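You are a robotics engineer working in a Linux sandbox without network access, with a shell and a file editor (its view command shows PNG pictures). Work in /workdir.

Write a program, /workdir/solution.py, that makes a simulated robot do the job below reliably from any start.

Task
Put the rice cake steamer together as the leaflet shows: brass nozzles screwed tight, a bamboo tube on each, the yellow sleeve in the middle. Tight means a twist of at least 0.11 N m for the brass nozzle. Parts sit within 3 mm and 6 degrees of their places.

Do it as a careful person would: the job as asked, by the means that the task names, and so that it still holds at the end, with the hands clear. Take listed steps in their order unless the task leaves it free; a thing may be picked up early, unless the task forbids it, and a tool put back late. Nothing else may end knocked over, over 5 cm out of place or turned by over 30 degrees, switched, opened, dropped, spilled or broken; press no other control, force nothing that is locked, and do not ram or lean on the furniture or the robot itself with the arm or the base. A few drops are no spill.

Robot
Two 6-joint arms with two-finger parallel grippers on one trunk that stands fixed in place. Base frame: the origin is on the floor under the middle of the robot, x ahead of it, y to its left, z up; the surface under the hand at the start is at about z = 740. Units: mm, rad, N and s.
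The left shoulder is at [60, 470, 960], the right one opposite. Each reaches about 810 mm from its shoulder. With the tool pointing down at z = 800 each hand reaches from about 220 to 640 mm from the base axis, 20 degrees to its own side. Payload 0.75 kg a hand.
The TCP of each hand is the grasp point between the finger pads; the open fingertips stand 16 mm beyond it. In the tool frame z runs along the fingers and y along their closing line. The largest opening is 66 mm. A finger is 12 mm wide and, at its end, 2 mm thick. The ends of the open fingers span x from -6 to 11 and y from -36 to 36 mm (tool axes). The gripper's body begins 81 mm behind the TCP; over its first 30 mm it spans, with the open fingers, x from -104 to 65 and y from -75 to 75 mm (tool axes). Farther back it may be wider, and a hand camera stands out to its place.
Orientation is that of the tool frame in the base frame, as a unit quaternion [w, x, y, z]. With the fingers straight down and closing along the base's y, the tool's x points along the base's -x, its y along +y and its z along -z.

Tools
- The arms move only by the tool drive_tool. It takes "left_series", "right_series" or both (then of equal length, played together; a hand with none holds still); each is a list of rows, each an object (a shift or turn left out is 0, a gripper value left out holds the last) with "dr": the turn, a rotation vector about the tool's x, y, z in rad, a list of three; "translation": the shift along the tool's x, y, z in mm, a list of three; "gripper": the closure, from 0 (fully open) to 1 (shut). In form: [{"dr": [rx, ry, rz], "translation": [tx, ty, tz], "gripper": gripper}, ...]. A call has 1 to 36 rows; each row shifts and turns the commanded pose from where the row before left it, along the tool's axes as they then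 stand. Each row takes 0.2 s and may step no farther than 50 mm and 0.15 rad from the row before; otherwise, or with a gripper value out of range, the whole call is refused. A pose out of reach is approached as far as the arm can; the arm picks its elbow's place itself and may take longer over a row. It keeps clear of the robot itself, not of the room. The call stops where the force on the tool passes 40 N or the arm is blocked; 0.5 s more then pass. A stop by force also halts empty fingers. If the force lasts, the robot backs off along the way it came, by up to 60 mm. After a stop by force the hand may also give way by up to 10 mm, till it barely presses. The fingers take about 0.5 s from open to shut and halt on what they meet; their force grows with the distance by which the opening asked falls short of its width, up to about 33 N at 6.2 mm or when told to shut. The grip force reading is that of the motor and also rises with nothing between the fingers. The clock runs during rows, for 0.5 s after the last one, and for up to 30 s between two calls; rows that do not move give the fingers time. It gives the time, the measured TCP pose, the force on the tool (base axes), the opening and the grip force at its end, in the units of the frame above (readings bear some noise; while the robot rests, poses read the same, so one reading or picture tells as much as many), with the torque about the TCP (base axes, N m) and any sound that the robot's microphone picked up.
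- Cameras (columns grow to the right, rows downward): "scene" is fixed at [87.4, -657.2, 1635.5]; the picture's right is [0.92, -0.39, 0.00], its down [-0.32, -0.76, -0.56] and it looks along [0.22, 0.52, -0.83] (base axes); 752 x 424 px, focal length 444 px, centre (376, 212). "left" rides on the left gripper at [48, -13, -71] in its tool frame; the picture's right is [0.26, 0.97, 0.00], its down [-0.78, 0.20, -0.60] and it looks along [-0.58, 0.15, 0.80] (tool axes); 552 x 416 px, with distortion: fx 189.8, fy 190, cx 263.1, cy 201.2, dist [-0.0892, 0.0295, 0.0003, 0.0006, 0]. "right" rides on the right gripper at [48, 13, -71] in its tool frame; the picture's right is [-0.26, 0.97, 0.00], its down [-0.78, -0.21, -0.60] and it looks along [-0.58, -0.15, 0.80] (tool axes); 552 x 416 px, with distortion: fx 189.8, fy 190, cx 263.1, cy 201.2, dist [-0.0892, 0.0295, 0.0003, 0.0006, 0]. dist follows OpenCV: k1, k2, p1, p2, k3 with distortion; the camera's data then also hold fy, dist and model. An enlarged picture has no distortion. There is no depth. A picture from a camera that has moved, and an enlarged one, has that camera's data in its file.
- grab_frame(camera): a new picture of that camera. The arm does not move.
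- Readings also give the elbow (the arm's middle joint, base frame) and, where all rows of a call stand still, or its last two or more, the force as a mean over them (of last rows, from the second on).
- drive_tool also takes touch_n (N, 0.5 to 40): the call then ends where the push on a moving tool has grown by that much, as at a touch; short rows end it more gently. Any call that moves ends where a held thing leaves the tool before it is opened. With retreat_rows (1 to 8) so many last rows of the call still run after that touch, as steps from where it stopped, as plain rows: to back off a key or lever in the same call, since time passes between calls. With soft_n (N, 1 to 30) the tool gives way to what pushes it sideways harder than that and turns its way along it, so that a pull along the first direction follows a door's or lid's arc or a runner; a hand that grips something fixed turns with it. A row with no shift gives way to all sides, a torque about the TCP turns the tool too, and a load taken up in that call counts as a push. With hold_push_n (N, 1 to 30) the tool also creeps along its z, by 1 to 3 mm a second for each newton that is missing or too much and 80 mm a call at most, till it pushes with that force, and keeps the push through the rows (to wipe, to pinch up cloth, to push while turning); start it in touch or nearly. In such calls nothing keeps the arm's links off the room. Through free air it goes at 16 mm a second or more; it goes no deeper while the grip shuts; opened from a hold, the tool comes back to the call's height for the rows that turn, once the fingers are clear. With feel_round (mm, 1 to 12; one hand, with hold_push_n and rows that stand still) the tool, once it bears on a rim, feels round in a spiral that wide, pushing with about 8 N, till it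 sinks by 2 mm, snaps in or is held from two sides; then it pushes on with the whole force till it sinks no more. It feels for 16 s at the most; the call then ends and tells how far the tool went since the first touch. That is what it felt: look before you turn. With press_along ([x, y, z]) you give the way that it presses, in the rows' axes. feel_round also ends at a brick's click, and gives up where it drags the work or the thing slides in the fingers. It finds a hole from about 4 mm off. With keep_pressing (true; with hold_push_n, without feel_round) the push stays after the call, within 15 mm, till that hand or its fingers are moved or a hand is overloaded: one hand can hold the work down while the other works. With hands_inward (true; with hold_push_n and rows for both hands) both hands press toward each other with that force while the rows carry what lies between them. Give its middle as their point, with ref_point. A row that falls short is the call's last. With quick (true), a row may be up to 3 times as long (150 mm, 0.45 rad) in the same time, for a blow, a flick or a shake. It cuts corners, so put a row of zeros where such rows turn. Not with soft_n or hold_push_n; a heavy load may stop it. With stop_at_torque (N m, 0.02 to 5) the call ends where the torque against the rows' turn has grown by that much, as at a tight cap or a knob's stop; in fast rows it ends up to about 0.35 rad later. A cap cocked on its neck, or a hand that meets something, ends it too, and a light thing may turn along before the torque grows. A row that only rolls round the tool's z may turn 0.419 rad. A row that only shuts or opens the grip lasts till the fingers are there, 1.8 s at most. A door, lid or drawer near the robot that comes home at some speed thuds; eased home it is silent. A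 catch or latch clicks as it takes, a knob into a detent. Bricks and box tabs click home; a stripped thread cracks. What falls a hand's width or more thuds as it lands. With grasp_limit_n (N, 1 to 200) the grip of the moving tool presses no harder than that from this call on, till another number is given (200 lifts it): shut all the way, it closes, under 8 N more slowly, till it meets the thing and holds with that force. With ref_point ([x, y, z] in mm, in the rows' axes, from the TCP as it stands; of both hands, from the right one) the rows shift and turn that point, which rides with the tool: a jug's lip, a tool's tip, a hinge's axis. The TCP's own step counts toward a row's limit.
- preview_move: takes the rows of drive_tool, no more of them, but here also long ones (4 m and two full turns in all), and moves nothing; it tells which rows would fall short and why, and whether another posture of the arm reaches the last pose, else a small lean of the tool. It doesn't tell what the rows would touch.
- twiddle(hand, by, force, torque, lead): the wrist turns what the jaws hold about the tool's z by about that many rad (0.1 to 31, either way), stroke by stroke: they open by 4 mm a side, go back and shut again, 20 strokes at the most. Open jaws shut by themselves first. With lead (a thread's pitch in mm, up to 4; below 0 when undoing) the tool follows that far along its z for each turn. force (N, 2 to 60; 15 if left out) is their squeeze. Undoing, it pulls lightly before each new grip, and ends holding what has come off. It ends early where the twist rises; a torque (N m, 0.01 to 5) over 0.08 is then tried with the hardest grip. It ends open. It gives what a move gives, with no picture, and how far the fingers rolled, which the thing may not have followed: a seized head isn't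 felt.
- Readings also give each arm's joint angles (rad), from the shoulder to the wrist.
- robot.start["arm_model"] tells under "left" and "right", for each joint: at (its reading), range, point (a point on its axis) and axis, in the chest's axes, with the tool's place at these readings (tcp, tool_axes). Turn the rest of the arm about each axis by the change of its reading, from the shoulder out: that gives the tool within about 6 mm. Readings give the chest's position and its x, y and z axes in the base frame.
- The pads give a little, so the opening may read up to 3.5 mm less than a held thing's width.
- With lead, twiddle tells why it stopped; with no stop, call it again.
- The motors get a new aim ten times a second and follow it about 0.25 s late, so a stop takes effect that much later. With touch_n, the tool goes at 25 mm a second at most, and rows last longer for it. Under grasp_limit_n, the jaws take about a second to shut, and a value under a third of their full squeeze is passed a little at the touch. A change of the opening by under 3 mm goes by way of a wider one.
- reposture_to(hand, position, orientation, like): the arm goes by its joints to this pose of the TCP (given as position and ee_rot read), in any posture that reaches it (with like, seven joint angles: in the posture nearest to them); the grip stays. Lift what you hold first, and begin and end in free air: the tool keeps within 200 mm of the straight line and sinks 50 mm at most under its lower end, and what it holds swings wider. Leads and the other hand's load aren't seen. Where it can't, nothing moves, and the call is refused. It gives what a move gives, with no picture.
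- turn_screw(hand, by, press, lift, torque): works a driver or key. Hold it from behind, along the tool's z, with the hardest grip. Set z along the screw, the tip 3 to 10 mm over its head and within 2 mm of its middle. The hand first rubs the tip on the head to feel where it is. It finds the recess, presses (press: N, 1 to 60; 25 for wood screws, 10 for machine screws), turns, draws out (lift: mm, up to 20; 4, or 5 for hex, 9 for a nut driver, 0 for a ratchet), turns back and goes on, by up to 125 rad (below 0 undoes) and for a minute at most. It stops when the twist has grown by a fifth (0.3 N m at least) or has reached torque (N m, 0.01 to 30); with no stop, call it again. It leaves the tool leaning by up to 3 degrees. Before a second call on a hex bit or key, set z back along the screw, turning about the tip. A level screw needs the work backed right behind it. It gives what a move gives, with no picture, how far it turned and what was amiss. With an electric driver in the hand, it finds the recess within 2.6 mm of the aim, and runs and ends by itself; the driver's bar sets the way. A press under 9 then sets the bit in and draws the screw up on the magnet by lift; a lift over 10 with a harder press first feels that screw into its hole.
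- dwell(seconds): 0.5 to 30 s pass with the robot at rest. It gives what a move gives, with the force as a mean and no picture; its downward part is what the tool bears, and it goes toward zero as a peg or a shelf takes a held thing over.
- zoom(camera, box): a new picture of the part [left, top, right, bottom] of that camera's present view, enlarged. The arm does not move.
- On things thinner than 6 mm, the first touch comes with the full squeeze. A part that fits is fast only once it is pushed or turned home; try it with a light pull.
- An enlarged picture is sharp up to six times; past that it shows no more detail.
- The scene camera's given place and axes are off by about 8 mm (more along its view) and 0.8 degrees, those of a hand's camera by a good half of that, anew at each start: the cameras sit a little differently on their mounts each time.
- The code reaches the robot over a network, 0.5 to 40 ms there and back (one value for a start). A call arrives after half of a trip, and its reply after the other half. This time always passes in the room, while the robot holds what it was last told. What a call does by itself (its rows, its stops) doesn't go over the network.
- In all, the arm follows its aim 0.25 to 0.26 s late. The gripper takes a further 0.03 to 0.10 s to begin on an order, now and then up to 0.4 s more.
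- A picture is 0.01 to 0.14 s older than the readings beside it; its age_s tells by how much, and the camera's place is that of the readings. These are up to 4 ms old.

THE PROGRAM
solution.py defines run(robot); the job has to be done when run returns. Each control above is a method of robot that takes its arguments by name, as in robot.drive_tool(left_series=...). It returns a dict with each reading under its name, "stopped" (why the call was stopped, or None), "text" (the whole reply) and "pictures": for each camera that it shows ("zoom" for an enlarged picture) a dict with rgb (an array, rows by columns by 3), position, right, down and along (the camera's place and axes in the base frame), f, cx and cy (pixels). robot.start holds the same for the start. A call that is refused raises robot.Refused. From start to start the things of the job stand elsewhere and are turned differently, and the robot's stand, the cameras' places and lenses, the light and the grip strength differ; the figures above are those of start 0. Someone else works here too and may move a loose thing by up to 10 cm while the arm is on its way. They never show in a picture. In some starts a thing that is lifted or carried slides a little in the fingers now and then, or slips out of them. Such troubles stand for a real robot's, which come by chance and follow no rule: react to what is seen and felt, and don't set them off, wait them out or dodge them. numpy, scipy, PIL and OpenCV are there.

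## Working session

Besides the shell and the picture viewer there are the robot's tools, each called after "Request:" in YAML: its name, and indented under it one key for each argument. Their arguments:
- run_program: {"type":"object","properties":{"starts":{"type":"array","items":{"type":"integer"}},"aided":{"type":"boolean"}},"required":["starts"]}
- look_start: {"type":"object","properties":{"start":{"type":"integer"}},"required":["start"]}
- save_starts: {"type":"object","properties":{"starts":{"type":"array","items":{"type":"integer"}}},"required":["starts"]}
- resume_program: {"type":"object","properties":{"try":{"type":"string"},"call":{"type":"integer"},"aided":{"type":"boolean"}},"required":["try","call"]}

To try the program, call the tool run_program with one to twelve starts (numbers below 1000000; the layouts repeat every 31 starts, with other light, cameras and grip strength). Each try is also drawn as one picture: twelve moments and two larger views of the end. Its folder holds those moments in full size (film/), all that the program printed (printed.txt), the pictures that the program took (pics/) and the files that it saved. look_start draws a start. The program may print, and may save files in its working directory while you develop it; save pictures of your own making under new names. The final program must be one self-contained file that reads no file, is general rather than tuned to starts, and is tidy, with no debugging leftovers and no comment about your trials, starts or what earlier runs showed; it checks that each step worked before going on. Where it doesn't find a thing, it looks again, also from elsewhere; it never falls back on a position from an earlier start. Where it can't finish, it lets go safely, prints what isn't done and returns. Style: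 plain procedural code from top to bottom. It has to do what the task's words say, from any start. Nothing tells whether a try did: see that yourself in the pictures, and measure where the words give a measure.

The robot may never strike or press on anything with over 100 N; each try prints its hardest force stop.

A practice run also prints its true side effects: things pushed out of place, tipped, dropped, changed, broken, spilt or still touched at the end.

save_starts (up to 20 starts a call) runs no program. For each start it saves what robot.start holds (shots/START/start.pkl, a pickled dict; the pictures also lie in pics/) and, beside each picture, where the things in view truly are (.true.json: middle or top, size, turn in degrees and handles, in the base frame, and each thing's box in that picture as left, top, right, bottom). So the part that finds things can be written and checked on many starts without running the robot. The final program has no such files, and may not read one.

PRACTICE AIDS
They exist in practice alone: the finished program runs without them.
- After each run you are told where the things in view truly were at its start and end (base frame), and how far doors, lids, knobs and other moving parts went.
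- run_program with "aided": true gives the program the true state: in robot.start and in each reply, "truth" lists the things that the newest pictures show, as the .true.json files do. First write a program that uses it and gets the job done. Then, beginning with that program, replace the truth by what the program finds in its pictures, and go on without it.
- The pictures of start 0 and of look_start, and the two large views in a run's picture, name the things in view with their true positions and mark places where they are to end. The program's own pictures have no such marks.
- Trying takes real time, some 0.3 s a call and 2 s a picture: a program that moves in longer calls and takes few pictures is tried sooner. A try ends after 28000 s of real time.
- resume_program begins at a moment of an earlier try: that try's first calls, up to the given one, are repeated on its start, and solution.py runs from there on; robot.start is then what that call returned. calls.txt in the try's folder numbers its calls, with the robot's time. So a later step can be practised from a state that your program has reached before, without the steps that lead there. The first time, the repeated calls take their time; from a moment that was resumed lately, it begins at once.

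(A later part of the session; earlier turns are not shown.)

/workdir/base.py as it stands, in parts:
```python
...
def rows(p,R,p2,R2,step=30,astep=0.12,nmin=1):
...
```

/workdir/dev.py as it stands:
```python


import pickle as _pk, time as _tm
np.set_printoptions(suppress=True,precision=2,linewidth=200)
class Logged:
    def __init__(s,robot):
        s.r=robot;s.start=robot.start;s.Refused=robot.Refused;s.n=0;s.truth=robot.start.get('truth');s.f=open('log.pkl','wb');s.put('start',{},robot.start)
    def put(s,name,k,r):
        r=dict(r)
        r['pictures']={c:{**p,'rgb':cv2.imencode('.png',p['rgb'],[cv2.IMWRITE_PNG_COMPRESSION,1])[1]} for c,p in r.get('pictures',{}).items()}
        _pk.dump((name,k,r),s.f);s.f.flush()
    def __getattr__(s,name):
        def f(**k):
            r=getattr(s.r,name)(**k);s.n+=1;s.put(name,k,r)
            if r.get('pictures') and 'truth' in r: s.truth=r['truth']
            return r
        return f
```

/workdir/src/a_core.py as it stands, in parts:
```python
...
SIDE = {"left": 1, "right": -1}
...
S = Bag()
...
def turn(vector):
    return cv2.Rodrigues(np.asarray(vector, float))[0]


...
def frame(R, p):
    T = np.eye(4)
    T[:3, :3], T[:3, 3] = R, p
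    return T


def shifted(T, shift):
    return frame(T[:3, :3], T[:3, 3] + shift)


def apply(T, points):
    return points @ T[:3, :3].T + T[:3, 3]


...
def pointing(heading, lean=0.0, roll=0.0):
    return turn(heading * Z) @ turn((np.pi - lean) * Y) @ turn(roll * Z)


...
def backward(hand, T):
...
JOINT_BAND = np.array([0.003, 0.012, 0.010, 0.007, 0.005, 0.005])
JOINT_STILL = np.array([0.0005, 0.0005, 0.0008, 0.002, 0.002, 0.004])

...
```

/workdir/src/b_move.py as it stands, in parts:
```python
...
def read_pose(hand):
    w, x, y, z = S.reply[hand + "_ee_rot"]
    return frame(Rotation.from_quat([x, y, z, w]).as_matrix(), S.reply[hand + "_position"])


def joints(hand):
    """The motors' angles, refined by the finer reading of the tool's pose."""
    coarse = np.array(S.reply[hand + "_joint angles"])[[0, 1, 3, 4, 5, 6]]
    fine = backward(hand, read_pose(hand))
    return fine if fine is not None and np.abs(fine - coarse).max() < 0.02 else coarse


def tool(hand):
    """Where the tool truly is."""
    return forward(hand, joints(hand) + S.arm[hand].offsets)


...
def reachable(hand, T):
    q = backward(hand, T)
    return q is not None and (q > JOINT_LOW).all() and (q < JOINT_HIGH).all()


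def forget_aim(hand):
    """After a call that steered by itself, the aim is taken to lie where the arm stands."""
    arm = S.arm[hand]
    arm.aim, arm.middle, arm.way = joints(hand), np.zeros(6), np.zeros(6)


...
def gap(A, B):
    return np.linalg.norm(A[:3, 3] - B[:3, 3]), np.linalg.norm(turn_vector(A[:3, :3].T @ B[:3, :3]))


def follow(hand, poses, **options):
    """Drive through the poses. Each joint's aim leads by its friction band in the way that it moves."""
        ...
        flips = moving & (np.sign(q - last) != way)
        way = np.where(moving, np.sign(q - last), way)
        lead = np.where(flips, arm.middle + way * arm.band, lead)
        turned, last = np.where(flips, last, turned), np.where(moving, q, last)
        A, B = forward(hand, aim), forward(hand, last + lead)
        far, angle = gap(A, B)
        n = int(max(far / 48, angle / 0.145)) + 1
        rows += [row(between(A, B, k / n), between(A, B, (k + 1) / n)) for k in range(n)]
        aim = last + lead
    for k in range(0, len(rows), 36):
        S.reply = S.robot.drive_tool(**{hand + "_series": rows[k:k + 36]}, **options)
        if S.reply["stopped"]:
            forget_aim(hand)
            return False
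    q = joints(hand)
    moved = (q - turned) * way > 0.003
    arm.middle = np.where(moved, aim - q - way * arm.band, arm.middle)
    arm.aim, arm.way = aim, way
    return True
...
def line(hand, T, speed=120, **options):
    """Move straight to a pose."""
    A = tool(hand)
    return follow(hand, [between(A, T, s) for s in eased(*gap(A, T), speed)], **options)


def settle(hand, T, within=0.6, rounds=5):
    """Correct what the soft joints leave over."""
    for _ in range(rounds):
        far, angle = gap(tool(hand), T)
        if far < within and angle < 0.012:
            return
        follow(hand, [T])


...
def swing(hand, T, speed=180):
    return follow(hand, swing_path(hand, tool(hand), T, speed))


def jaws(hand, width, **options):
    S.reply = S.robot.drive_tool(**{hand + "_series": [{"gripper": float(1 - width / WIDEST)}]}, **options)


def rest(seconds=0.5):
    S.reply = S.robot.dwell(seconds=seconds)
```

Request:
run_program:
  starts: [1]
  aided: true

```text
start 1: the program ran to its end; ended at 159 s after 182 calls; force stops 0; side effects: none; picture: runs/006_start1/film.png
truly, at the start (base frame, mm): steamer boiler middle [476.0, 26.0, 772.0], turned -8.0 degrees; steamer lid middle [504.0, 327.0, 764.0], turned -93.0 degrees; bamboo tube middle [591.0, -113.0, 795.0], turned -98.0 degrees; red rattan sleeve middle [439.0, -155.0, 777.0], turned -91.0 degrees; bamboo tube middle [388.0, -288.0, 805.0], turned 9.0 degrees; yellow rattan sleeve middle [527.0, -408.0, 767.0], turned 136.0 degrees; bamboo tube middle [501.0, -90.0, 754.0], turned -156.0 degrees; green rattan sleeve middle [329.0, -208.0, 767.0], turned 57.0 degrees; brass nozzle middle [309.0, 190.0, 757.0], turned -71.0 degrees; brass nozzle middle [331.0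, 467.0, 763.0], turned -163.0 degrees; brass nozzle middle [313.0, 265.0, 757.0], turned -58.0 degrees; nozzle board middle [464.0, 329.0, 756.0], turned -93.0 degrees; tube board middle [460.0, -255.0, 756.0], turned -90.0 degrees; steamer leaflet middle [771.0, 2.0, 873.0], turned -102.0 degrees
truly, at the end (base frame, mm): steamer boiler middle [476.0, 26.0, 772.0], turned -8.0 degrees; steamer lid middle [504.0, 327.0, 764.0], turned -93.0 degrees; bamboo tube middle [591.0, -113.0, 795.0], turned -98.0 degrees; red rattan sleeve middle [439.0, -155.0, 777.0], turned -91.0 degrees; bamboo tube middle [388.0, -288.0, 805.0], turned 9.0 degrees; yellow rattan sleeve middle [527.0, -408.0, 767.0], turned 136.0 degrees; bamboo tube middle [501.0, -90.0, 754.0], turned -156.0 degrees; green rattan sleeve middle [329.0, -208.0, 767.0], turned 57.0 degrees; brass nozzle middle [309.0, 190.0, 757.0], turned -71.0 degrees; brass nozzle middle [331.0, 467.0, 763.0], turned -163.0 degrees; brass nozzle middle [313.0, 265.0, 757.0], turned -58.0 degrees; nozzle board middle [464.0, 329.0, 756.0], turned -93.0 degrees; tube board middle [460.0, -255.0, 756.0], turned -90.0 degrees
left e [ 1.2 -1.5 -0.7]
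left e [ 0.4  2.9 -0.3]
left e [-2.6  0.6 -2.9]
left e [ 1.3 -2.6  1. ]
left e [0.2 1.1 1.2]
left e [-1.6 -0.6 -1.4]
left e [ 2.8 -0.7  1. ]
left e [0.7 2.4 0.5]
[0, 0, -20] [[-1.1, 2.0, -1.5], [1.2, -2.8, 0.9], [-2.3, 3.0, -3.4], [2.3, -0.9, 1.5], [-2.1, -0.5, -2.3]] 0.007
[3, 0, 0] [[1.9, 0.5, 0.5], [-2.4, 0.9, -2.5], [1.0, -1.2, 1.2], [-0.1, 1.4, 0.2], [1.2, -1.0, 1.3]] 0.008
[0, 3, 0] [[-1.4, 0.1, -4.2], [1.4, 1.2, 2.3], [-1.9, -0.1, -1.3], [1.6, -0.4, 2.8], [-0.6, -0.2, -2.4]] 0.006
[-2, -2, 0] [[2.9, -0.4, 1.0], [-3.9, 1.0, -1.7], [2.5, -0.4, 2.8], [-2.5, 1.2, -1.3], [1.9, -2.4, 1.6]] 0.019
[0, 0, 3] [[-1.5, 2.3, -2.1], [1.1, -2.5, 1.4], [-1.6, 1.8, -1.8], [0.5, -2.0, 3.6], [-0.5, 0.8, -0.6]] 0.003
[0, 0, -15] [[-0.7, -1.4, 0.4], [2.0, 1.8, 0.8], [-2.4, -1.9, -1.8], [1.9, 1.3, 0.8], [-1.7, -1.0, -1.0]] 0.009
[20, 0, 0] [[2.2, 1.7, 1.7], [-0.3, -2.5, 1.1], [-1.6, 2.0, -2.4], [1.5, -1.8, -0.0], [-1.0, 2.1, -1.6]] 0.01
[0, -2, 0] [[1.1, -2.6, 3.2], [-1.0, 2.4, -1.9], [0.2, -2.6, 0.5], [0.0, 0.3, 0.2]] 0.006
right e [-1.9  4.4 -2.7]
right e [ 1.  -2.3 -0.6]
right e [-2.  -0.9 -2.9]
right e [-1.2  1.3  0.6]
right e [ 0.9 -0.4  1.6]
right e [-0.9  0.7 -0.5]
right e [3.  0.9 1.2]
right e [ 0.5 -2.5  0.1]
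[0, 0, -20] [[-1.0, -1.8, -1.3], [0.4, 3.2, 0.7], [-0.7, -3.5, -1.4], [-0.5, 3.1, 1.0], [1.5, -1.2, 1.9]] 0.005
[3, 0, 0] [[-1.0, -0.1, 0.4], [0.7, -0.3, -0.6], [-1.4, 0.5, -1.7], [2.1, -0.5, 2.1], [-0.2, 0.3, 1.0]] 0.004
[0, 3, 0] [[-0.2, -1.8, -1.3], [-2.4, 0.4, -3.1], [2.9, -1.1, 4.0], [-2.7, 1.4, -3.0], [2.6, -0.3, 2.0]] 0.01
[-2, -2, 0] [[-2.3, 1.0, -2.6], [3.6, 0.0, 2.2], [-4.4, -1.1, -3.1], [1.9, 0.1, 2.7], [-1.6, 0.9, -0.7]] 0.005
[0, 0, 3] [[2.3, -0.5, 1.9], [-2.5, 0.8, -0.2], [2.1, -0.7, 0.6], [-0.2, 1.2, 2.5], [-1.2, -1.9, -2.5]] 0.011
[0, 0, -15] [[-0.8, 1.1, 1.1], [1.8, -0.3, 1.6], [-0.7, -0.1, -0.5], [0.8, 1.6, 1.1], [-1.9, -1.7, -2.3]] 0.016
[20, 0, 0] [[1.3, 1.2, 2.9], [-2.3, -0.9, -2.1], [1.7, 1.5, 1.3], [0.7, -0.6, 0.3], [-0.4, -1.2, -3.7]] 0.007
[0, -2, 0] [[1.3, 1.7, 1.7], [-1.2, -1.4, -2.1], [1.6, 1.3, 3.9], [-2.3, -0.9, -4.1], [1.6, 1.4, 3.6]] 0.008
```

```bash
cd /workdir; cat > rl.py <<'E'
import pickle,cv2,glob,numpy as np
def load(d,pics=True):
    if not d.startswith('runs'): d=glob.glob('runs/'+d+'*')[0] if '_' not in d else 'runs/'+d
    out=[];f=open(d+'/log.pkl','rb')
    while True:
        try: n,k,r=pickle.load(f)
        except (EOFError,pickle.UnpicklingError): break
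        if pics:
            for p in r['pictures'].values(): p['rgb']=cv2.imdecode(p['rgb'],1)
        out.append((n,k,r))
    return out
E
cat > t_j.py <<'E'
import sys
exec(open('src/a_core.py').read());exec(open('src/b_move.py').read())
from rl import load
np.set_printoptions(suppress=True,precision=1,linewidth=200,formatter={'float':'{:6.1f}'.format})
L=load(sys.argv[1],False);h=sys.argv[2];a,b=int(sys.argv[3]),int(sys.argv[4])
S.reply=L[0][2];C=read_pose(h);qc0=backward(h,C);q0=qc0
for i,(n,k,r) in enumerate(L):
    if h+'_position' not in r: continue
    S.reply=r
    for w in k.get(h+'_series',[]): C=C@frame(turn(w.get('dr',[0,0,0])),w.get('translation',[0,0,0]))
    qc=backward(h,C);q=joints(h)
    if a<=i<b: print(n[:5],len(k.get(h+'_series',[])),'dc',1000*(qc-qc0),'dq',1000*(q-q0),'e',1000*(qc-q))
    qc0,q0=qc,q
E
python3 t_j.py 006 left 26 58
```

```text
drive 10 dc [-220.7  201.6  -48.1   34.6 -169.1 -1165.6] dq [-218.5  201.6  -50.2   36.6 -162.5 -1159.2] e [  -1.8   10.5   -5.9   -2.5   -3.5   -3.5]
drive 1 dc [   9.8   22.6   57.6  -30.0  -55.1   -0.0] dq [   4.2   22.1   43.8  -22.8  -54.5   -0.9] e [   3.8   10.9    7.9   -9.7   -4.1   -2.6]
drive 1 dc [   0.0    0.0  -26.1   20.8    0.0   13.6] dq [   1.7    2.5  -12.6   10.8   -3.9    4.0] e [   2.0    8.4   -5.6    0.2   -0.3    6.9]
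drive 1 dc [  -6.4  -23.5   26.5  -18.0   13.2   -0.0] dq [  -4.5    0.5   14.6   -5.3    7.6    3.3] e [   0.1  -15.7    6.2  -12.5    5.3    3.6]
drive 1 dc [   8.3   -2.6  -28.2   -0.0  -14.4    0.0] dq [   3.2   -1.2  -15.7   -3.5   -5.2   -1.3] e [   5.2  -17.1   -6.3   -9.0   -3.9    4.9]
drive 1 dc [  -6.9   -1.4   27.6   18.8   -0.0   -0.0] dq [   0.9   -0.1   13.7    8.9   -1.7    1.5] e [  -2.6  -18.4    7.6    0.9   -2.2    3.4]
dwell 0 dc [   0.0    0.0    0.0    0.0    0.0    0.0] dq [  -0.1   -0.7    1.5    0.0   -0.8   -0.1] e [  -2.5  -17.7    6.1    0.9   -1.4    3.5]
drive 1 dc [  -5.4   35.8  -38.5  -18.1   15.3  -16.5] dq [  -8.1    8.4  -23.7   -5.5    6.5  -14.3] e [   0.2    9.8   -8.8  -11.8    7.4    1.3]
drive 1 dc [   8.7  -25.2   23.6    0.0   -0.0   17.7] dq [   8.2    0.0   10.7   -8.8    2.6   21.6] e [   0.7  -15.5    4.1   -3.0    4.8   -2.6]
drive 1 dc [ -11.5   -1.2  -27.1   24.1    0.0  -23.9] dq [  -7.6   -0.7  -12.1   17.6   -1.1  -24.1] e [  -3.2  -15.9  -10.8    3.5    6.0   -2.3]
drive 1 dc [   8.1    0.0   25.0  -21.5    0.0   20.3] dq [   0.1   -1.7    6.3   -8.8    2.3   13.5] e [   4.8  -14.2    7.8   -9.1    3.6    4.5]
drive 1 dc [   2.0   25.2  -21.3   -0.0   -8.7    0.0] dq [   4.1    1.4   -6.2   -2.7   -2.8    5.1] e [   2.6    9.6   -7.3   -6.4   -2.2   -0.6]
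dwell 0 dc [   0.0    0.0    0.0    0.0    0.0    0.0] dq [  -0.2    1.0   -1.5    0.0    0.6   -0.2] e [   2.8    8.7   -5.8   -6.4   -2.8   -0.5]
drive 1 dc [ -13.9  -29.0   32.8   15.4   -3.2  -24.0] dq [  -8.1   -0.4   20.4    8.8   -7.9  -19.6] e [  -2.9  -19.9    6.6    0.2    2.0   -4.9]
drive 1 dc [  -0.0   -5.7  -26.1  -18.7   14.8   15.8] dq [  -0.1   -5.2  -15.0  -12.8   15.7    8.9] e [  -2.8  -20.4   -4.5   -5.7    1.0    2.0]
drive 1 dc [   6.5   -0.0   28.9   22.1  -21.0   -0.0] dq [  -1.0   -6.8   23.6   17.7  -24.3    0.8] e [   4.6  -13.6    0.9   -1.3    4.4    1.2]
drive 1 dc [   1.5   30.3  -34.6  -23.6   23.4    0.0] dq [   2.0    4.7  -22.0  -13.6   17.3    0.8] e [   4.1   12.0  -11.7  -11.2   10.4    0.4]
drive 1 dc [  -7.5    1.6   27.4   18.0  -14.0  -13.2] dq [  -0.3    6.9    7.7    6.0   -3.8   -6.3] e [  -3.2    6.8    7.9    0.8    0.3   -6.5]
dwell 0 dc [   0.0    0.0    0.0    0.0    0.0    0.0] dq [  -1.7    0.8    3.5    3.4   -1.1   -3.0] e [  -1.4    6.0    4.4   -2.6    1.3   -3.5]
drive 1 dc [  12.3  -31.1  -17.4  -16.0   -0.0   17.8] dq [   7.2   -2.4  -13.1  -10.8    4.0    9.2] e [   3.6  -22.7    0.1   -7.8   -2.7    5.1]
drive 1 dc [   0.5   -5.5   32.2   19.4   -4.2   -0.0] dq [   2.2  -10.5   26.3    8.2   -5.7    7.0] e [   1.9  -17.7    6.1    3.4   -1.3   -1.9]
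drive 1 dc [  -6.0   29.0  -34.0  -16.8    0.0  -15.4] dq [  -3.8   -0.1  -15.8   -3.3   -6.1  -16.6] e [  -0.3   11.5  -12.1  -10.0    4.9   -0.7]
drive 1 dc [   8.0    5.2   21.8    0.0   17.6   21.2] dq [   5.7    6.1    5.1   -6.1   16.1   14.2] e [   2.0   10.6    4.6   -3.8    6.4    6.3]
drive 1 dc [  -9.6  -24.9  -23.3   20.7  -18.5    0.0] dq [  -6.5   -0.1  -10.1   19.0  -12.5    0.6] e [  -1.1  -14.2   -8.5   -2.1    0.5    5.6]
dwell 0 dc [   0.0    0.0    0.0    0.0    0.0    0.0] dq [  -0.3    0.9   -2.5   -0.7   -0.3   -0.1] e [  -0.8  -15.1   -6.0   -1.4    0.8    5.7]
drive 1 dc [   8.9   -5.3   21.8  -26.2   22.7   -0.0] dq [   3.2   -1.5    5.9  -17.6   22.2    1.3] e [   4.9  -18.9    9.9  -10.0    1.3    4.4]
drive 1 dc [   0.0   -3.8  -21.6   20.0  -19.2  -13.0] dq [  -0.0   -3.8   -6.5   14.2  -13.1  -10.9] e [   4.9  -18.8   -5.3   -4.2   -4.8    2.2]
drive 1 dc [   0.0   -0.0   24.9  -22.1   13.9   16.0] dq [   2.9   -3.0   16.1  -18.3   -1.1   17.2] e [   2.1  -15.8    3.5   -8.0   10.2    1.0]
```

```bash
cd /workdir; python3 - <<'E'
s=open('src/b_move.py').read()
s=s.replace('''        aim = last + lead
    for k''','''        aim = last + lead
    rows.append({})
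    for k''')
s=s.replace('''def settle(hand, T, within=0.6, rounds=5):
    """Correct what the soft joints leave over."""
    for _ in range(rounds):
        far, angle = gap(tool(hand), T)
        if far < within and angle < 0.012:
            return
        follow(hand, [T])
''','''def settle(hand, T, point=np.zeros(3), within=0.6, rounds=6):
    """Correct what the soft joints leave over, till a point of the tool frame is where T has it."""
    for _ in range(rounds):
        A = tool(hand)
        miss, askew = apply(T, point) - apply(A, point), gap(A, T)[1] > 0.015
        if np.linalg.norm(miss * [1, 1, 0.5]) < within and not askew:
            return
        follow(hand, [T if askew else shifted(A, 0.9 * miss)])
''')
open('src/b_move.py','w').write(s)
s=open('src/a_core.py').read()
s=s.replace("[0.0005, 0.0005, 0.0008, 0.002, 0.002, 0.004]","[0.0005, 0.0007, 0.001, 0.004, 0.004, 0.006]")
open('src/a_core.py','w').write(s)
E
cat > exp.py <<'E'
def run(robot):
    S.robot=robot=Logged(robot);S.reply=robot.start
    S.arm={h:Bag(offsets=np.zeros(6),band=JOINT_BAND.copy()) for h in SIDE}
    for h in SIDE: forget_aim(h)
    D=np.radians
    park=lambda h:frame(pointing(0),[260,SIDE[h]*480,1060])
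    swing('right',park('right'))
    for h,s in SIDE.items():
        for x,y,z,hd,ln in ((340,80,960,-35,0),(455,40,960,-25,25),(440,200,990,15,25),(450,330,940,-20,25),(460,470,960,5,20),(330,480,980,20,5),(330,330,950,-50,5),(340,190,1000,25,0)):
            T=frame(pointing(D(hd*s),D(ln)),[x,y*s,z]);assert reachable(h,T),(x,y)
            swing(h,T);rest()
            robot.grab_frame(camera=h)
        T=frame(pointing(-0.5*s),[430,s*230,930]);swing(h,T)
        for b in ([1.5,11,4,4,2,2],[1,8,2.5,2,1,1],[0,5,1,0,0,0]):
          S.arm[h].band=np.array(b)/1000;es=[];ns=[]
          for d in ([0,0,-20],[3,0,0],[0,3,0],[-2,-2,0],[0,0,3],[-1,-1,17]):
            T=shifted(T,d);line(h,T);e=np.linalg.norm(tool(h)[:3,3]-T[:3,3]);n=robot.n
            settle(h,T);ns.append(robot.n-n);es.append((e,np.linalg.norm((tool(h)[:3,3]-T[:3,3])*[1,1,.5])))
            if b[0]==1: rest();robot.grab_frame(camera=h)
          print(b,ns,np.round(es,1).T.tolist())
        for w in (38,20,66):
            jaws(h,w);rest();robot.grab_frame(camera=h)
        swing(h,park(h))
E
cat src/a_core.py src/b_move.py dev.py exp.py > solution.py; sed -i 's/JOINT_BAND = .*/JOINT_BAND = np.array([0.001, 0.009, 0.003, 0.003, 0.001, 0.001])/' src/a_core.py solution.py
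```

```text
(no output)
```

Request:
run_program:
  starts: [4,6,8,9,13,3]

```text
start 4: the program ran to its end; ended at 239 s after 243 calls; force stops 0; side effects: none; picture: runs/007_start4/film.png
truly, at the start (base frame, mm): steamer boiler middle [567.0, 34.0, 772.0], turned -179.0 degrees; steamer lid middle [547.0, 293.0, 764.0], turned -84.0 degrees; bamboo tube middle [676.0, -218.0, 795.0], turned 32.0 degrees; red rattan sleeve middle [442.0, -94.0, 767.0], turned 139.0 degrees; bamboo tube middle [480.0, -314.0, 805.0], turned -79.0 degrees; yellow rattan sleeve middle [379.0, -270.0, 767.0], turned 83.0 degrees; bamboo tube middle [463.0, -166.0, 795.0], turned 15.0 degrees; green rattan sleeve middle [493.0, -439.0, 767.0], turned 95.0 degrees; brass nozzle middle [398.0, 306.0, 767.0], turned -178.0 degrees; brass nozzle middle [401.0, 425.0, 764.0], turned 128.0 degrees; brass nozzle middle [378.0, 137.0, 762.0], turned -132.0 degrees; tube board middle [510.0, -305.0, 756.0], turned -90.0 degrees
truly, at the end (base frame, mm): steamer boiler middle [567.0, 34.0, 772.0], turned -179.0 degrees; steamer lid middle [547.0, 293.0, 764.0], turned -84.0 degrees; bamboo tube middle [676.0, -218.0, 795.0], turned 32.0 degrees; red rattan sleeve middle [442.0, -94.0, 767.0], turned 139.0 degrees; bamboo tube middle [480.0, -314.0, 805.0], turned -79.0 degrees; yellow rattan sleeve middle [379.0, -270.0, 767.0], turned 83.0 degrees; bamboo tube middle [463.0, -166.0, 795.0], turned 15.0 degrees; green rattan sleeve middle [493.0, -439.0, 767.0], turned 95.0 degrees; brass nozzle middle [398.0, 306.0, 767.0], turned -178.0 degrees; brass nozzle middle [401.0, 425.0, 764.0], turned 128.0 degrees; brass nozzle middle [378.0, 137.0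, 762.0], turned -132.0 degrees; tube board middle [510.0, -305.0, 756.0], turned -90.0 degrees; nozzle board middle [507.0, 288.0, 756.0], turned -84.0 degrees
[1.5, 11, 4, 4, 2, 2] [6, 3, 6, 3, 6, 1] [[3.1, 1.2, 1.7, 2.0, 2.2, 2.0], [1.9, 0.6, 0.4, 0.4, 2.6, 0.2]]
[1, 8, 2.5, 2, 1, 1] [4, 2, 4, 5, 3, 4] [[6.0, 1.8, 1.7, 3.9, 2.2, 1.6], [0.5, 0.2, 0.2, 0.6, 0.5, 0.4]]
[0, 5, 1, 0, 0, 0] [1, 2, 2, 6, 0, 3] [[5.0, 5.4, 3.0, 2.3, 0.7, 2.8], [0.4, 0.3, 0.5, 1.1, 0.5, 0.4]]
[1.5, 11, 4, 4, 2, 2] [5, 0, 2, 1, 2, 3] [[3.7, 0.6, 0.7, 2.3, 1.1, 1.1], [0.1, 0.6, 0.5, 0.2, 0.5, 0.5]]
[1, 8, 2.5, 2, 1, 1] [2, 1, 1, 2, 6, 1] [[3.1, 4.5, 1.3, 3.0, 2.1, 4.4], [0.5, 0.2, 0.5, 0.4, 0.5, 0.5]]
[0, 5, 1, 0, 0, 0] [6, 1, 0, 6, 6, 6] [[8.5, 0.9, 0.4, 3.3, 4.1, 5.0], [1.3, 0.3, 0.4, 1.1, 1.3, 0.9]]

start 6: the program ran to its end; ended at 268 s after 270 calls; force stops 0; side effects: none; picture: runs/007_start6/film.png
truly, at the start (base frame, mm): steamer boiler middle [436.0, 77.0, 772.0], turned -85.0 degrees; steamer lid middle [383.0, 534.0, 761.0], turned 175.0 degrees; bamboo tube middle [535.0, -234.0, 795.0], turned -93.0 degrees; red rattan sleeve middle [492.0, -121.0, 777.0], turned -45.0 degrees; bamboo tube middle [273.0, -15.0, 795.0], turned 36.0 degrees; yellow rattan sleeve middle [576.0, -90.0, 767.0], turned 174.0 degrees; bamboo tube middle [452.0, -335.0, 795.0], turned -138.0 degrees; green rattan sleeve middle [395.0, -359.0, 767.0], turned -158.0 degrees; brass nozzle middle [301.0, 286.0, 767.0], turned -105.0 degrees; brass nozzle middle [275.0, 409.0, 757.0], turned -169.0 degrees; brass nozzle middle [288.0, 106.0, 757.0], turned 85.0 degrees; tube board middle [410.0, -205.0, 756.0], turned -90.0 degrees
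truly, at the end (base frame, mm): steamer boiler middle [436.0, 77.0, 772.0], turned -85.0 degrees; steamer lid middle [383.0, 534.0, 761.0], turned 175.0 degrees; bamboo tube middle [535.0, -234.0, 795.0], turned -93.0 degrees; red rattan sleeve middle [492.0, -121.0, 777.0], turned -45.0 degrees; bamboo tube middle [273.0, -15.0, 795.0], turned 36.0 degrees; yellow rattan sleeve middle [576.0, -90.0, 767.0], turned 174.0 degrees; bamboo tube middle [452.0, -335.0, 795.0], turned -138.0 degrees; green rattan sleeve middle [395.0, -359.0, 767.0], turned -158.0 degrees; brass nozzle middle [301.0, 286.0, 767.0], turned -105.0 degrees; brass nozzle middle [275.0, 409.0, 757.0], turned -169.0 degrees; brass nozzle middle [288.0, 106.0, 757.0], turned 85.0 degrees; nozzle board middle [420.0, 385.0, 756.0], turned -93.0 degrees; red tea towel middle [452.0, -696.0, 762.0]; tube board middle [410.0, -205.0, 756.0], turned -90.0 degrees
[1.5, 11, 4, 4, 2, 2] [4, 1, 1, 2, 3, 6] [[3.9, 2.3, 2.6, 1.6, 3.0, 1.8], [0.5, 0.4, 0.5, 0.5, 0.3, 1.3]]
[1, 8, 2.5, 2, 1, 1] [6, 2, 5, 6, 6, 5] [[1.3, 1.8, 1.5, 0.9, 3.4, 5.1], [1.2, 0.4, 0.5, 0.7, 0.5, 0.6]]
[0, 5, 1, 0, 0, 0] [1, 5, 2, 0, 6, 2] [[6.7, 5.7, 2.7, 0.5, 3.6, 5.8], [0.5, 0.6, 0.2, 0.5, 0.4, 0.6]]
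[1.5, 11, 4, 4, 2, 2] [6, 1, 6, 6, 3, 2] [[3.3, 1.6, 1.5, 2.1, 0.9, 2.4], [0.8, 0.6, 0.9, 0.9, 0.2, 0.3]]
[1, 8, 2.5, 2, 1, 1] [5, 1, 4, 4, 2, 6] [[1.5, 1.8, 2.2, 3.7, 2.5, 2.8], [0.6, 0.4, 0.5, 0.6, 0.5, 0.7]]
[0, 5, 1, 0, 0, 0] [6, 4, 2, 6, 6, 6] [[4.1, 1.8, 2.5, 2.8, 1.3, 2.7], [0.8, 0.5, 0.4, 1.6, 1.3, 1.3]]

start 8: the program ran to its end; ended at 246 s after 250 calls; force stops 0; side effects: none; picture: runs/007_start8/film.png
truly, at the start (base frame, mm): steamer boiler middle [504.0, -15.0, 772.0], turned -85.0 degrees; steamer lid middle [494.0, 313.0, 764.0], turned -81.0 degrees; bamboo tube middle [396.0, 28.0, 795.0], turned 25.0 degrees; red rattan sleeve middle [552.0, -231.0, 767.0], turned 141.0 degrees; bamboo tube middle [304.0, -342.0, 805.0], turned 53.0 degrees; yellow rattan sleeve middle [384.0, -383.0, 777.0], turned 135.0 degrees; bamboo tube middle [339.0, -505.0, 754.0], turned -180.0 degrees; green rattan sleeve middle [347.0, -143.0, 767.0], turned 45.0 degrees; brass nozzle middle [348.0, 259.0, 767.0], turned 105.0 degrees; brass nozzle middle [374.0, 166.0, 767.0], turned 42.0 degrees; brass nozzle middle [312.0, 318.0, 763.0], turned 179.0 degrees; tube board middle [397.0, -324.0, 756.0], turned -89.0 degrees; nozzle board middle [455.0, 307.0, 756.0], turned -81.0 degrees
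truly, at the end (base frame, mm): steamer boiler middle [504.0, -15.0, 772.0], turned -85.0 degrees; steamer lid middle [494.0, 313.0, 764.0], turned -81.0 degrees; bamboo tube middle [396.0, 28.0, 795.0], turned 25.0 degrees; red rattan sleeve middle [552.0, -231.0, 767.0], turned 141.0 degrees; bamboo tube middle [304.0, -342.0, 805.0], turned 53.0 degrees; yellow rattan sleeve middle [384.0, -383.0, 777.0], turned 135.0 degrees; bamboo tube middle [339.0, -505.0, 754.0], turned -180.0 degrees; green rattan sleeve middle [347.0, -143.0, 767.0], turned 45.0 degrees; brass nozzle middle [348.0, 259.0, 767.0], turned 105.0 degrees; brass nozzle middle [374.0, 166.0, 767.0], turned 42.0 degrees; brass nozzle middle [312.0, 318.0, 763.0], turned 179.0 degrees; tube board middle [397.0, -324.0, 756.0], turned -89.0 degrees; nozzle board middle [455.0, 307.0, 756.0], turned -81.0 degrees
[1.5, 11, 4, 4, 2, 2] [3, 1, 6, 1, 3, 5] [[3.2, 1.5, 1.2, 1.2, 2.1, 1.5], [0.4, 0.4, 0.6, 0.4, 0.2, 0.5]]
[1, 8, 2.5, 2, 1, 1] [1, 1, 6, 4, 1, 1] [[2.4, 4.1, 1.9, 1.1, 1.9, 4.8], [0.3, 0.3, 0.5, 0.5, 0.4, 0.4]]
[0, 5, 1, 0, 0, 0] [5, 5, 6, 6, 3, 6] [[9.3, 1.2, 1.7, 1.4, 2.7, 6.3], [0.1, 0.6, 0.7, 0.7, 0.4, 0.4]]
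[1.5, 11, 4, 4, 2, 2] [3, 3, 6, 1, 3, 2] [[2.3, 2.1, 1.1, 2.5, 1.1, 0.7], [0.4, 0.3, 0.6, 0.5, 0.5, 0.5]]
[1, 8, 2.5, 2, 1, 1] [1, 6, 3, 4, 2, 0] [[3.5, 1.4, 1.8, 2.6, 3.4, 0.2], [0.3, 0.5, 0.4, 0.3, 0.6, 0.2]]
[0, 5, 1, 0, 0, 0] [2, 6, 5, 6, 2, 0] [[8.8, 3.7, 1.1, 3.2, 2.1, 0.8], [0.2, 0.9, 0.2, 0.6, 0.5, 0.4]]

start 9: the program ran to its end; ended at 265 s after 276 calls; force stops 0; side effects: none; picture: runs/007_start9/film.png
truly, at the start (base frame, mm): steamer boiler middle [571.0, 13.0, 772.0], turned -98.0 degrees; steamer lid middle [525.0, 339.0, 764.0], turned -91.0 degrees; bamboo tube middle [401.0, -326.0, 805.0], turned -19.0 degrees; red rattan sleeve middle [601.0, -278.0, 767.0], turned -54.0 degrees; bamboo tube middle [413.0, -158.0, 805.0], turned -169.0 degrees; yellow rattan sleeve middle [333.0, -102.0, 759.0], turned -151.0 degrees; bamboo tube middle [461.0, -242.0, 805.0], turned -4.0 degrees; green rattan sleeve middle [424.0, -99.0, 767.0], turned 77.0 degrees; brass nozzle middle [323.0, 376.0, 757.0], turned 81.0 degrees; brass nozzle middle [416.0, 157.0, 757.0], turned -31.0 degrees; brass nozzle middle [337.0, 228.0, 757.0], turned -5.0 degrees; tube board middle [460.0, -255.0, 756.0], turned -90.0 degrees; nozzle board middle [485.0, 339.0, 756.0], turned -91.0 degrees
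truly, at the end (base frame, mm): steamer boiler middle [571.0, 13.0, 772.0], turned -98.0 degrees; steamer lid middle [525.0, 339.0, 764.0], turned -91.0 degrees; bamboo tube middle [401.0, -326.0, 805.0], turned -19.0 degrees; red rattan sleeve middle [601.0, -278.0, 767.0], turned -54.0 degrees; bamboo tube middle [413.0, -158.0, 805.0], turned -169.0 degrees; yellow rattan sleeve middle [333.0, -102.0, 759.0], turned -151.0 degrees; bamboo tube middle [461.0, -242.0, 805.0], turned -4.0 degrees; green rattan sleeve middle [424.0, -99.0, 767.0], turned 77.0 degrees; brass nozzle middle [323.0, 376.0, 757.0], turned 81.0 degrees; brass nozzle middle [416.0, 157.0, 757.0], turned -31.0 degrees; brass nozzle middle [337.0, 228.0, 757.0], turned -5.0 degrees; nozzle board middle [485.0, 339.0, 756.0], turned -91.0 degrees; tube board middle [460.0, -255.0, 756.0], turned -90.0 degrees
[1.5, 11, 4, 4, 2, 2] [1, 1, 2, 0, 5, 6] [[2.9, 2.9, 1.8, 0.6, 2.3, 1.4], [0.4, 0.1, 0.5, 0.5, 0.3, 0.9]]
[1, 8, 2.5, 2, 1, 1] [3, 1, 3, 6, 6, 6] [[4.1, 2.5, 2.9, 2.7, 2.1, 1.8], [0.6, 0.3, 0.5, 1.8, 0.7, 0.5]]
[0, 5, 1, 0, 0, 0] [1, 2, 5, 1, 6, 6] [[5.2, 6.2, 2.5, 2.3, 2.5, 6.6], [0.4, 0.4, 0.5, 0.4, 1.5, 0.8]]
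[1.5, 11, 4, 4, 2, 2] [3, 6, 6, 5, 3, 6] [[3.1, 3.3, 1.7, 1.2, 1.2, 1.9], [0.3, 0.4, 0.8, 0.5, 0.4, 0.9]]
[1, 8, 2.5, 2, 1, 1] [3, 0, 5, 6, 6, 6] [[2.8, 0.7, 2.5, 3.5, 1.2, 2.5], [0.4, 0.4, 0.3, 0.6, 0.9, 0.6]]
[0, 5, 1, 0, 0, 0] [6, 6, 4, 1, 6, 6] [[6.6, 2.6, 1.6, 4.1, 1.6, 3.3], [1.6, 0.6, 0.5, 0.5, 2.1, 1.5]]

start 13: the program ran to its end; ended at 277 s after 278 calls; force stops 0; side effects: none; picture: runs/007_start13/film.png
truly, at the start (base frame, mm): steamer boiler middle [513.0, -132.0, 772.0], turned -11.0 degrees; steamer lid middle [536.0, 211.0, 764.0], turned -101.0 degrees; bamboo tube middle [332.0, -100.0, 795.0], turned -26.0 degrees; red rattan sleeve middle [586.0, -362.0, 767.0], turned -153.0 degrees; bamboo tube middle [449.0, -273.0, 805.0], turned -54.0 degrees; yellow rattan sleeve middle [353.0, -431.0, 777.0], turned -165.0 degrees; bamboo tube middle [589.0, -294.0, 795.0], turned -83.0 degrees; green rattan sleeve middle [532.0, -453.0, 777.0], turned -142.0 degrees; brass nozzle middle [392.0, 257.0, 767.0], turned 27.0 degrees; brass nozzle middle [415.0, 6.0, 757.0], turned -45.0 degrees; brass nozzle middle [326.0, 125.0, 757.0], turned 34.0 degrees; nozzle board middle [497.0, 219.0, 756.0], turned -101.0 degrees; tube board middle [456.0, -354.0, 756.0], turned -89.0 degrees
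truly, at the end (base frame, mm): steamer boiler middle [513.0, -132.0, 772.0], turned -11.0 degrees; steamer lid middle [536.0, 211.0, 764.0], turned -101.0 degrees; bamboo tube middle [332.0, -100.0, 795.0], turned -26.0 degrees; red rattan sleeve middle [586.0, -362.0, 767.0], turned -153.0 degrees; bamboo tube middle [449.0, -273.0, 805.0], turned -54.0 degrees; yellow rattan sleeve middle [353.0, -431.0, 777.0], turned -165.0 degrees; bamboo tube middle [589.0, -294.0, 795.0], turned -83.0 degrees; green rattan sleeve middle [532.0, -453.0, 777.0], turned -142.0 degrees; brass nozzle middle [392.0, 257.0, 767.0], turned 27.0 degrees; brass nozzle middle [415.0, 6.0, 757.0], turned -45.0 degrees; brass nozzle middle [326.0, 125.0, 757.0], turned 34.0 degrees; tube board middle [456.0, -354.0, 756.0], turned -89.0 degrees
[1.5, 11, 4, 4, 2, 2] [6, 5, 4, 2, 6, 1] [[3.5, 3.1, 1.4, 0.9, 1.0, 2.0], [0.3, 0.3, 0.5, 0.5, 0.6, 0.4]]
[1, 8, 2.5, 2, 1, 1] [3, 3, 6, 1, 6, 6] [[3.7, 3.9, 3.0, 1.1, 2.8, 4.7], [0.2, 0.3, 0.9, 0.4, 0.3, 0.7]]
[0, 5, 1, 0, 0, 0] [6, 6, 6, 4, 6, 5] [[7.0, 1.7, 3.3, 1.7, 2.3, 1.1], [1.0, 1.1, 0.9, 0.5, 0.8, 0.5]]
[1.5, 11, 4, 4, 2, 2] [6, 1, 6, 1, 4, 3] [[4.1, 1.4, 1.7, 3.4, 0.9, 0.9], [0.3, 0.3, 0.9, 0.6, 0.4, 0.6]]
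[1, 8, 2.5, 2, 1, 1] [1, 1, 2, 6, 3, 6] [[2.2, 4.1, 1.5, 3.1, 2.1, 3.4], [0.3, 0.4, 0.5, 1.8, 0.5, 0.5]]
[0, 5, 1, 0, 0, 0] [4, 6, 2, 6, 1, 6] [[6.8, 1.7, 2.7, 2.7, 2.7, 1.3], [0.5, 0.7, 0.4, 1.1, 0.3, 0.3]]

start 3: the program ran to its end; ended at 224 s after 228 calls; force stops 0; side effects: none; picture: runs/007_start3/film.png
truly, at the start (base frame, mm): steamer boiler middle [439.0, 24.0, 772.0], turned -94.0 degrees; steamer lid middle [505.0, 319.0, 764.0], turned -91.0 degrees; bamboo tube middle [538.0, -207.0, 795.0], turned -56.0 degrees; red rattan sleeve middle [281.0, -303.0, 767.0], turned 20.0 degrees; bamboo tube middle [588.0, 50.0, 795.0], turned 98.0 degrees; yellow rattan sleeve middle [396.0, -335.0, 777.0], turned -116.0 degrees; bamboo tube middle [311.0, -167.0, 805.0], turned -64.0 degrees; green rattan sleeve middle [470.0, -411.0, 767.0], turned -134.0 degrees; brass nozzle middle [359.0, 354.0, 767.0], turned 6.0 degrees; brass nozzle middle [329.0, 24.0, 757.0], turned 56.0 degrees; brass nozzle middle [315.0, -97.0, 757.0], turned -10.0 degrees; nozzle board middle [465.0, 320.0, 756.0], turned -91.0 degrees; tube board middle [410.0, -255.0, 756.0], turned -90.0 degrees; steamer leaflet middle [750.0, 19.0, 873.0], turned -82.0 degrees
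truly, at the end (base frame, mm): steamer boiler middle [439.0, 24.0, 772.0], turned -94.0 degrees; steamer lid middle [505.0, 319.0, 764.0], turned -91.0 degrees; bamboo tube middle [538.0, -207.0, 795.0], turned -56.0 degrees; red rattan sleeve middle [281.0, -303.0, 767.0], turned 20.0 degrees; bamboo tube middle [588.0, 50.0, 795.0], turned 98.0 degrees; yellow rattan sleeve middle [396.0, -335.0, 777.0], turned -116.0 degrees; bamboo tube middle [311.0, -167.0, 805.0], turned -64.0 degrees; green rattan sleeve middle [470.0, -411.0, 767.0], turned -134.0 degrees; brass nozzle middle [359.0, 354.0, 767.0], turned 6.0 degrees; brass nozzle middle [329.0, 24.0, 757.0], turned 56.0 degrees; brass nozzle middle [315.0, -97.0, 757.0], turned -10.0 degrees; nozzle board middle [465.0, 320.0, 756.0], turned -91.0 degrees; tube board middle [410.0, -255.0, 756.0], turned -90.0 degrees; red tea towel middle [452.0, -746.0, 762.0]
[1.5, 11, 4, 4, 2, 2] [5, 0, 4, 3, 2, 0] [[3.2, 0.9, 1.9, 1.1, 2.2, 0.6], [0.5, 0.6, 0.5, 0.6, 0.4, 0.5]]
[1, 8, 2.5, 2, 1, 1] [1, 2, 1, 3, 6, 2] [[6.2, 3.0, 2.8, 2.1, 2.3, 1.4], [0.5, 0.5, 0.5, 0.5, 1.6, 0.4]]
[0, 5, 1, 0, 0, 0] [2, 2, 2, 1, 3, 5] [[4.1, 1.6, 1.8, 2.8, 1.4, 2.4], [0.3, 0.5, 0.4, 0.6, 0.2, 0.5]]
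[1.5, 11, 4, 4, 2, 2] [3, 2, 1, 4, 0, 6] [[2.5, 2.8, 0.8, 1.2, 0.3, 2.5], [0.5, 0.5, 0.5, 0.6, 0.3, 0.9]]
[1, 8, 2.5, 2, 1, 1] [6, 3, 4, 2, 4, 5] [[3.9, 1.1, 0.7, 1.6, 2.1, 4.0], [0.8, 0.4, 0.2, 0.3, 0.2, 0.5]]
[0, 5, 1, 0, 0, 0] [4, 0, 2, 2, 4, 1] [[6.3, 0.5, 2.5, 3.4, 2.4, 4.5], [0.6, 0.4, 0.3, 0.5, 0.2, 0.4]]
```

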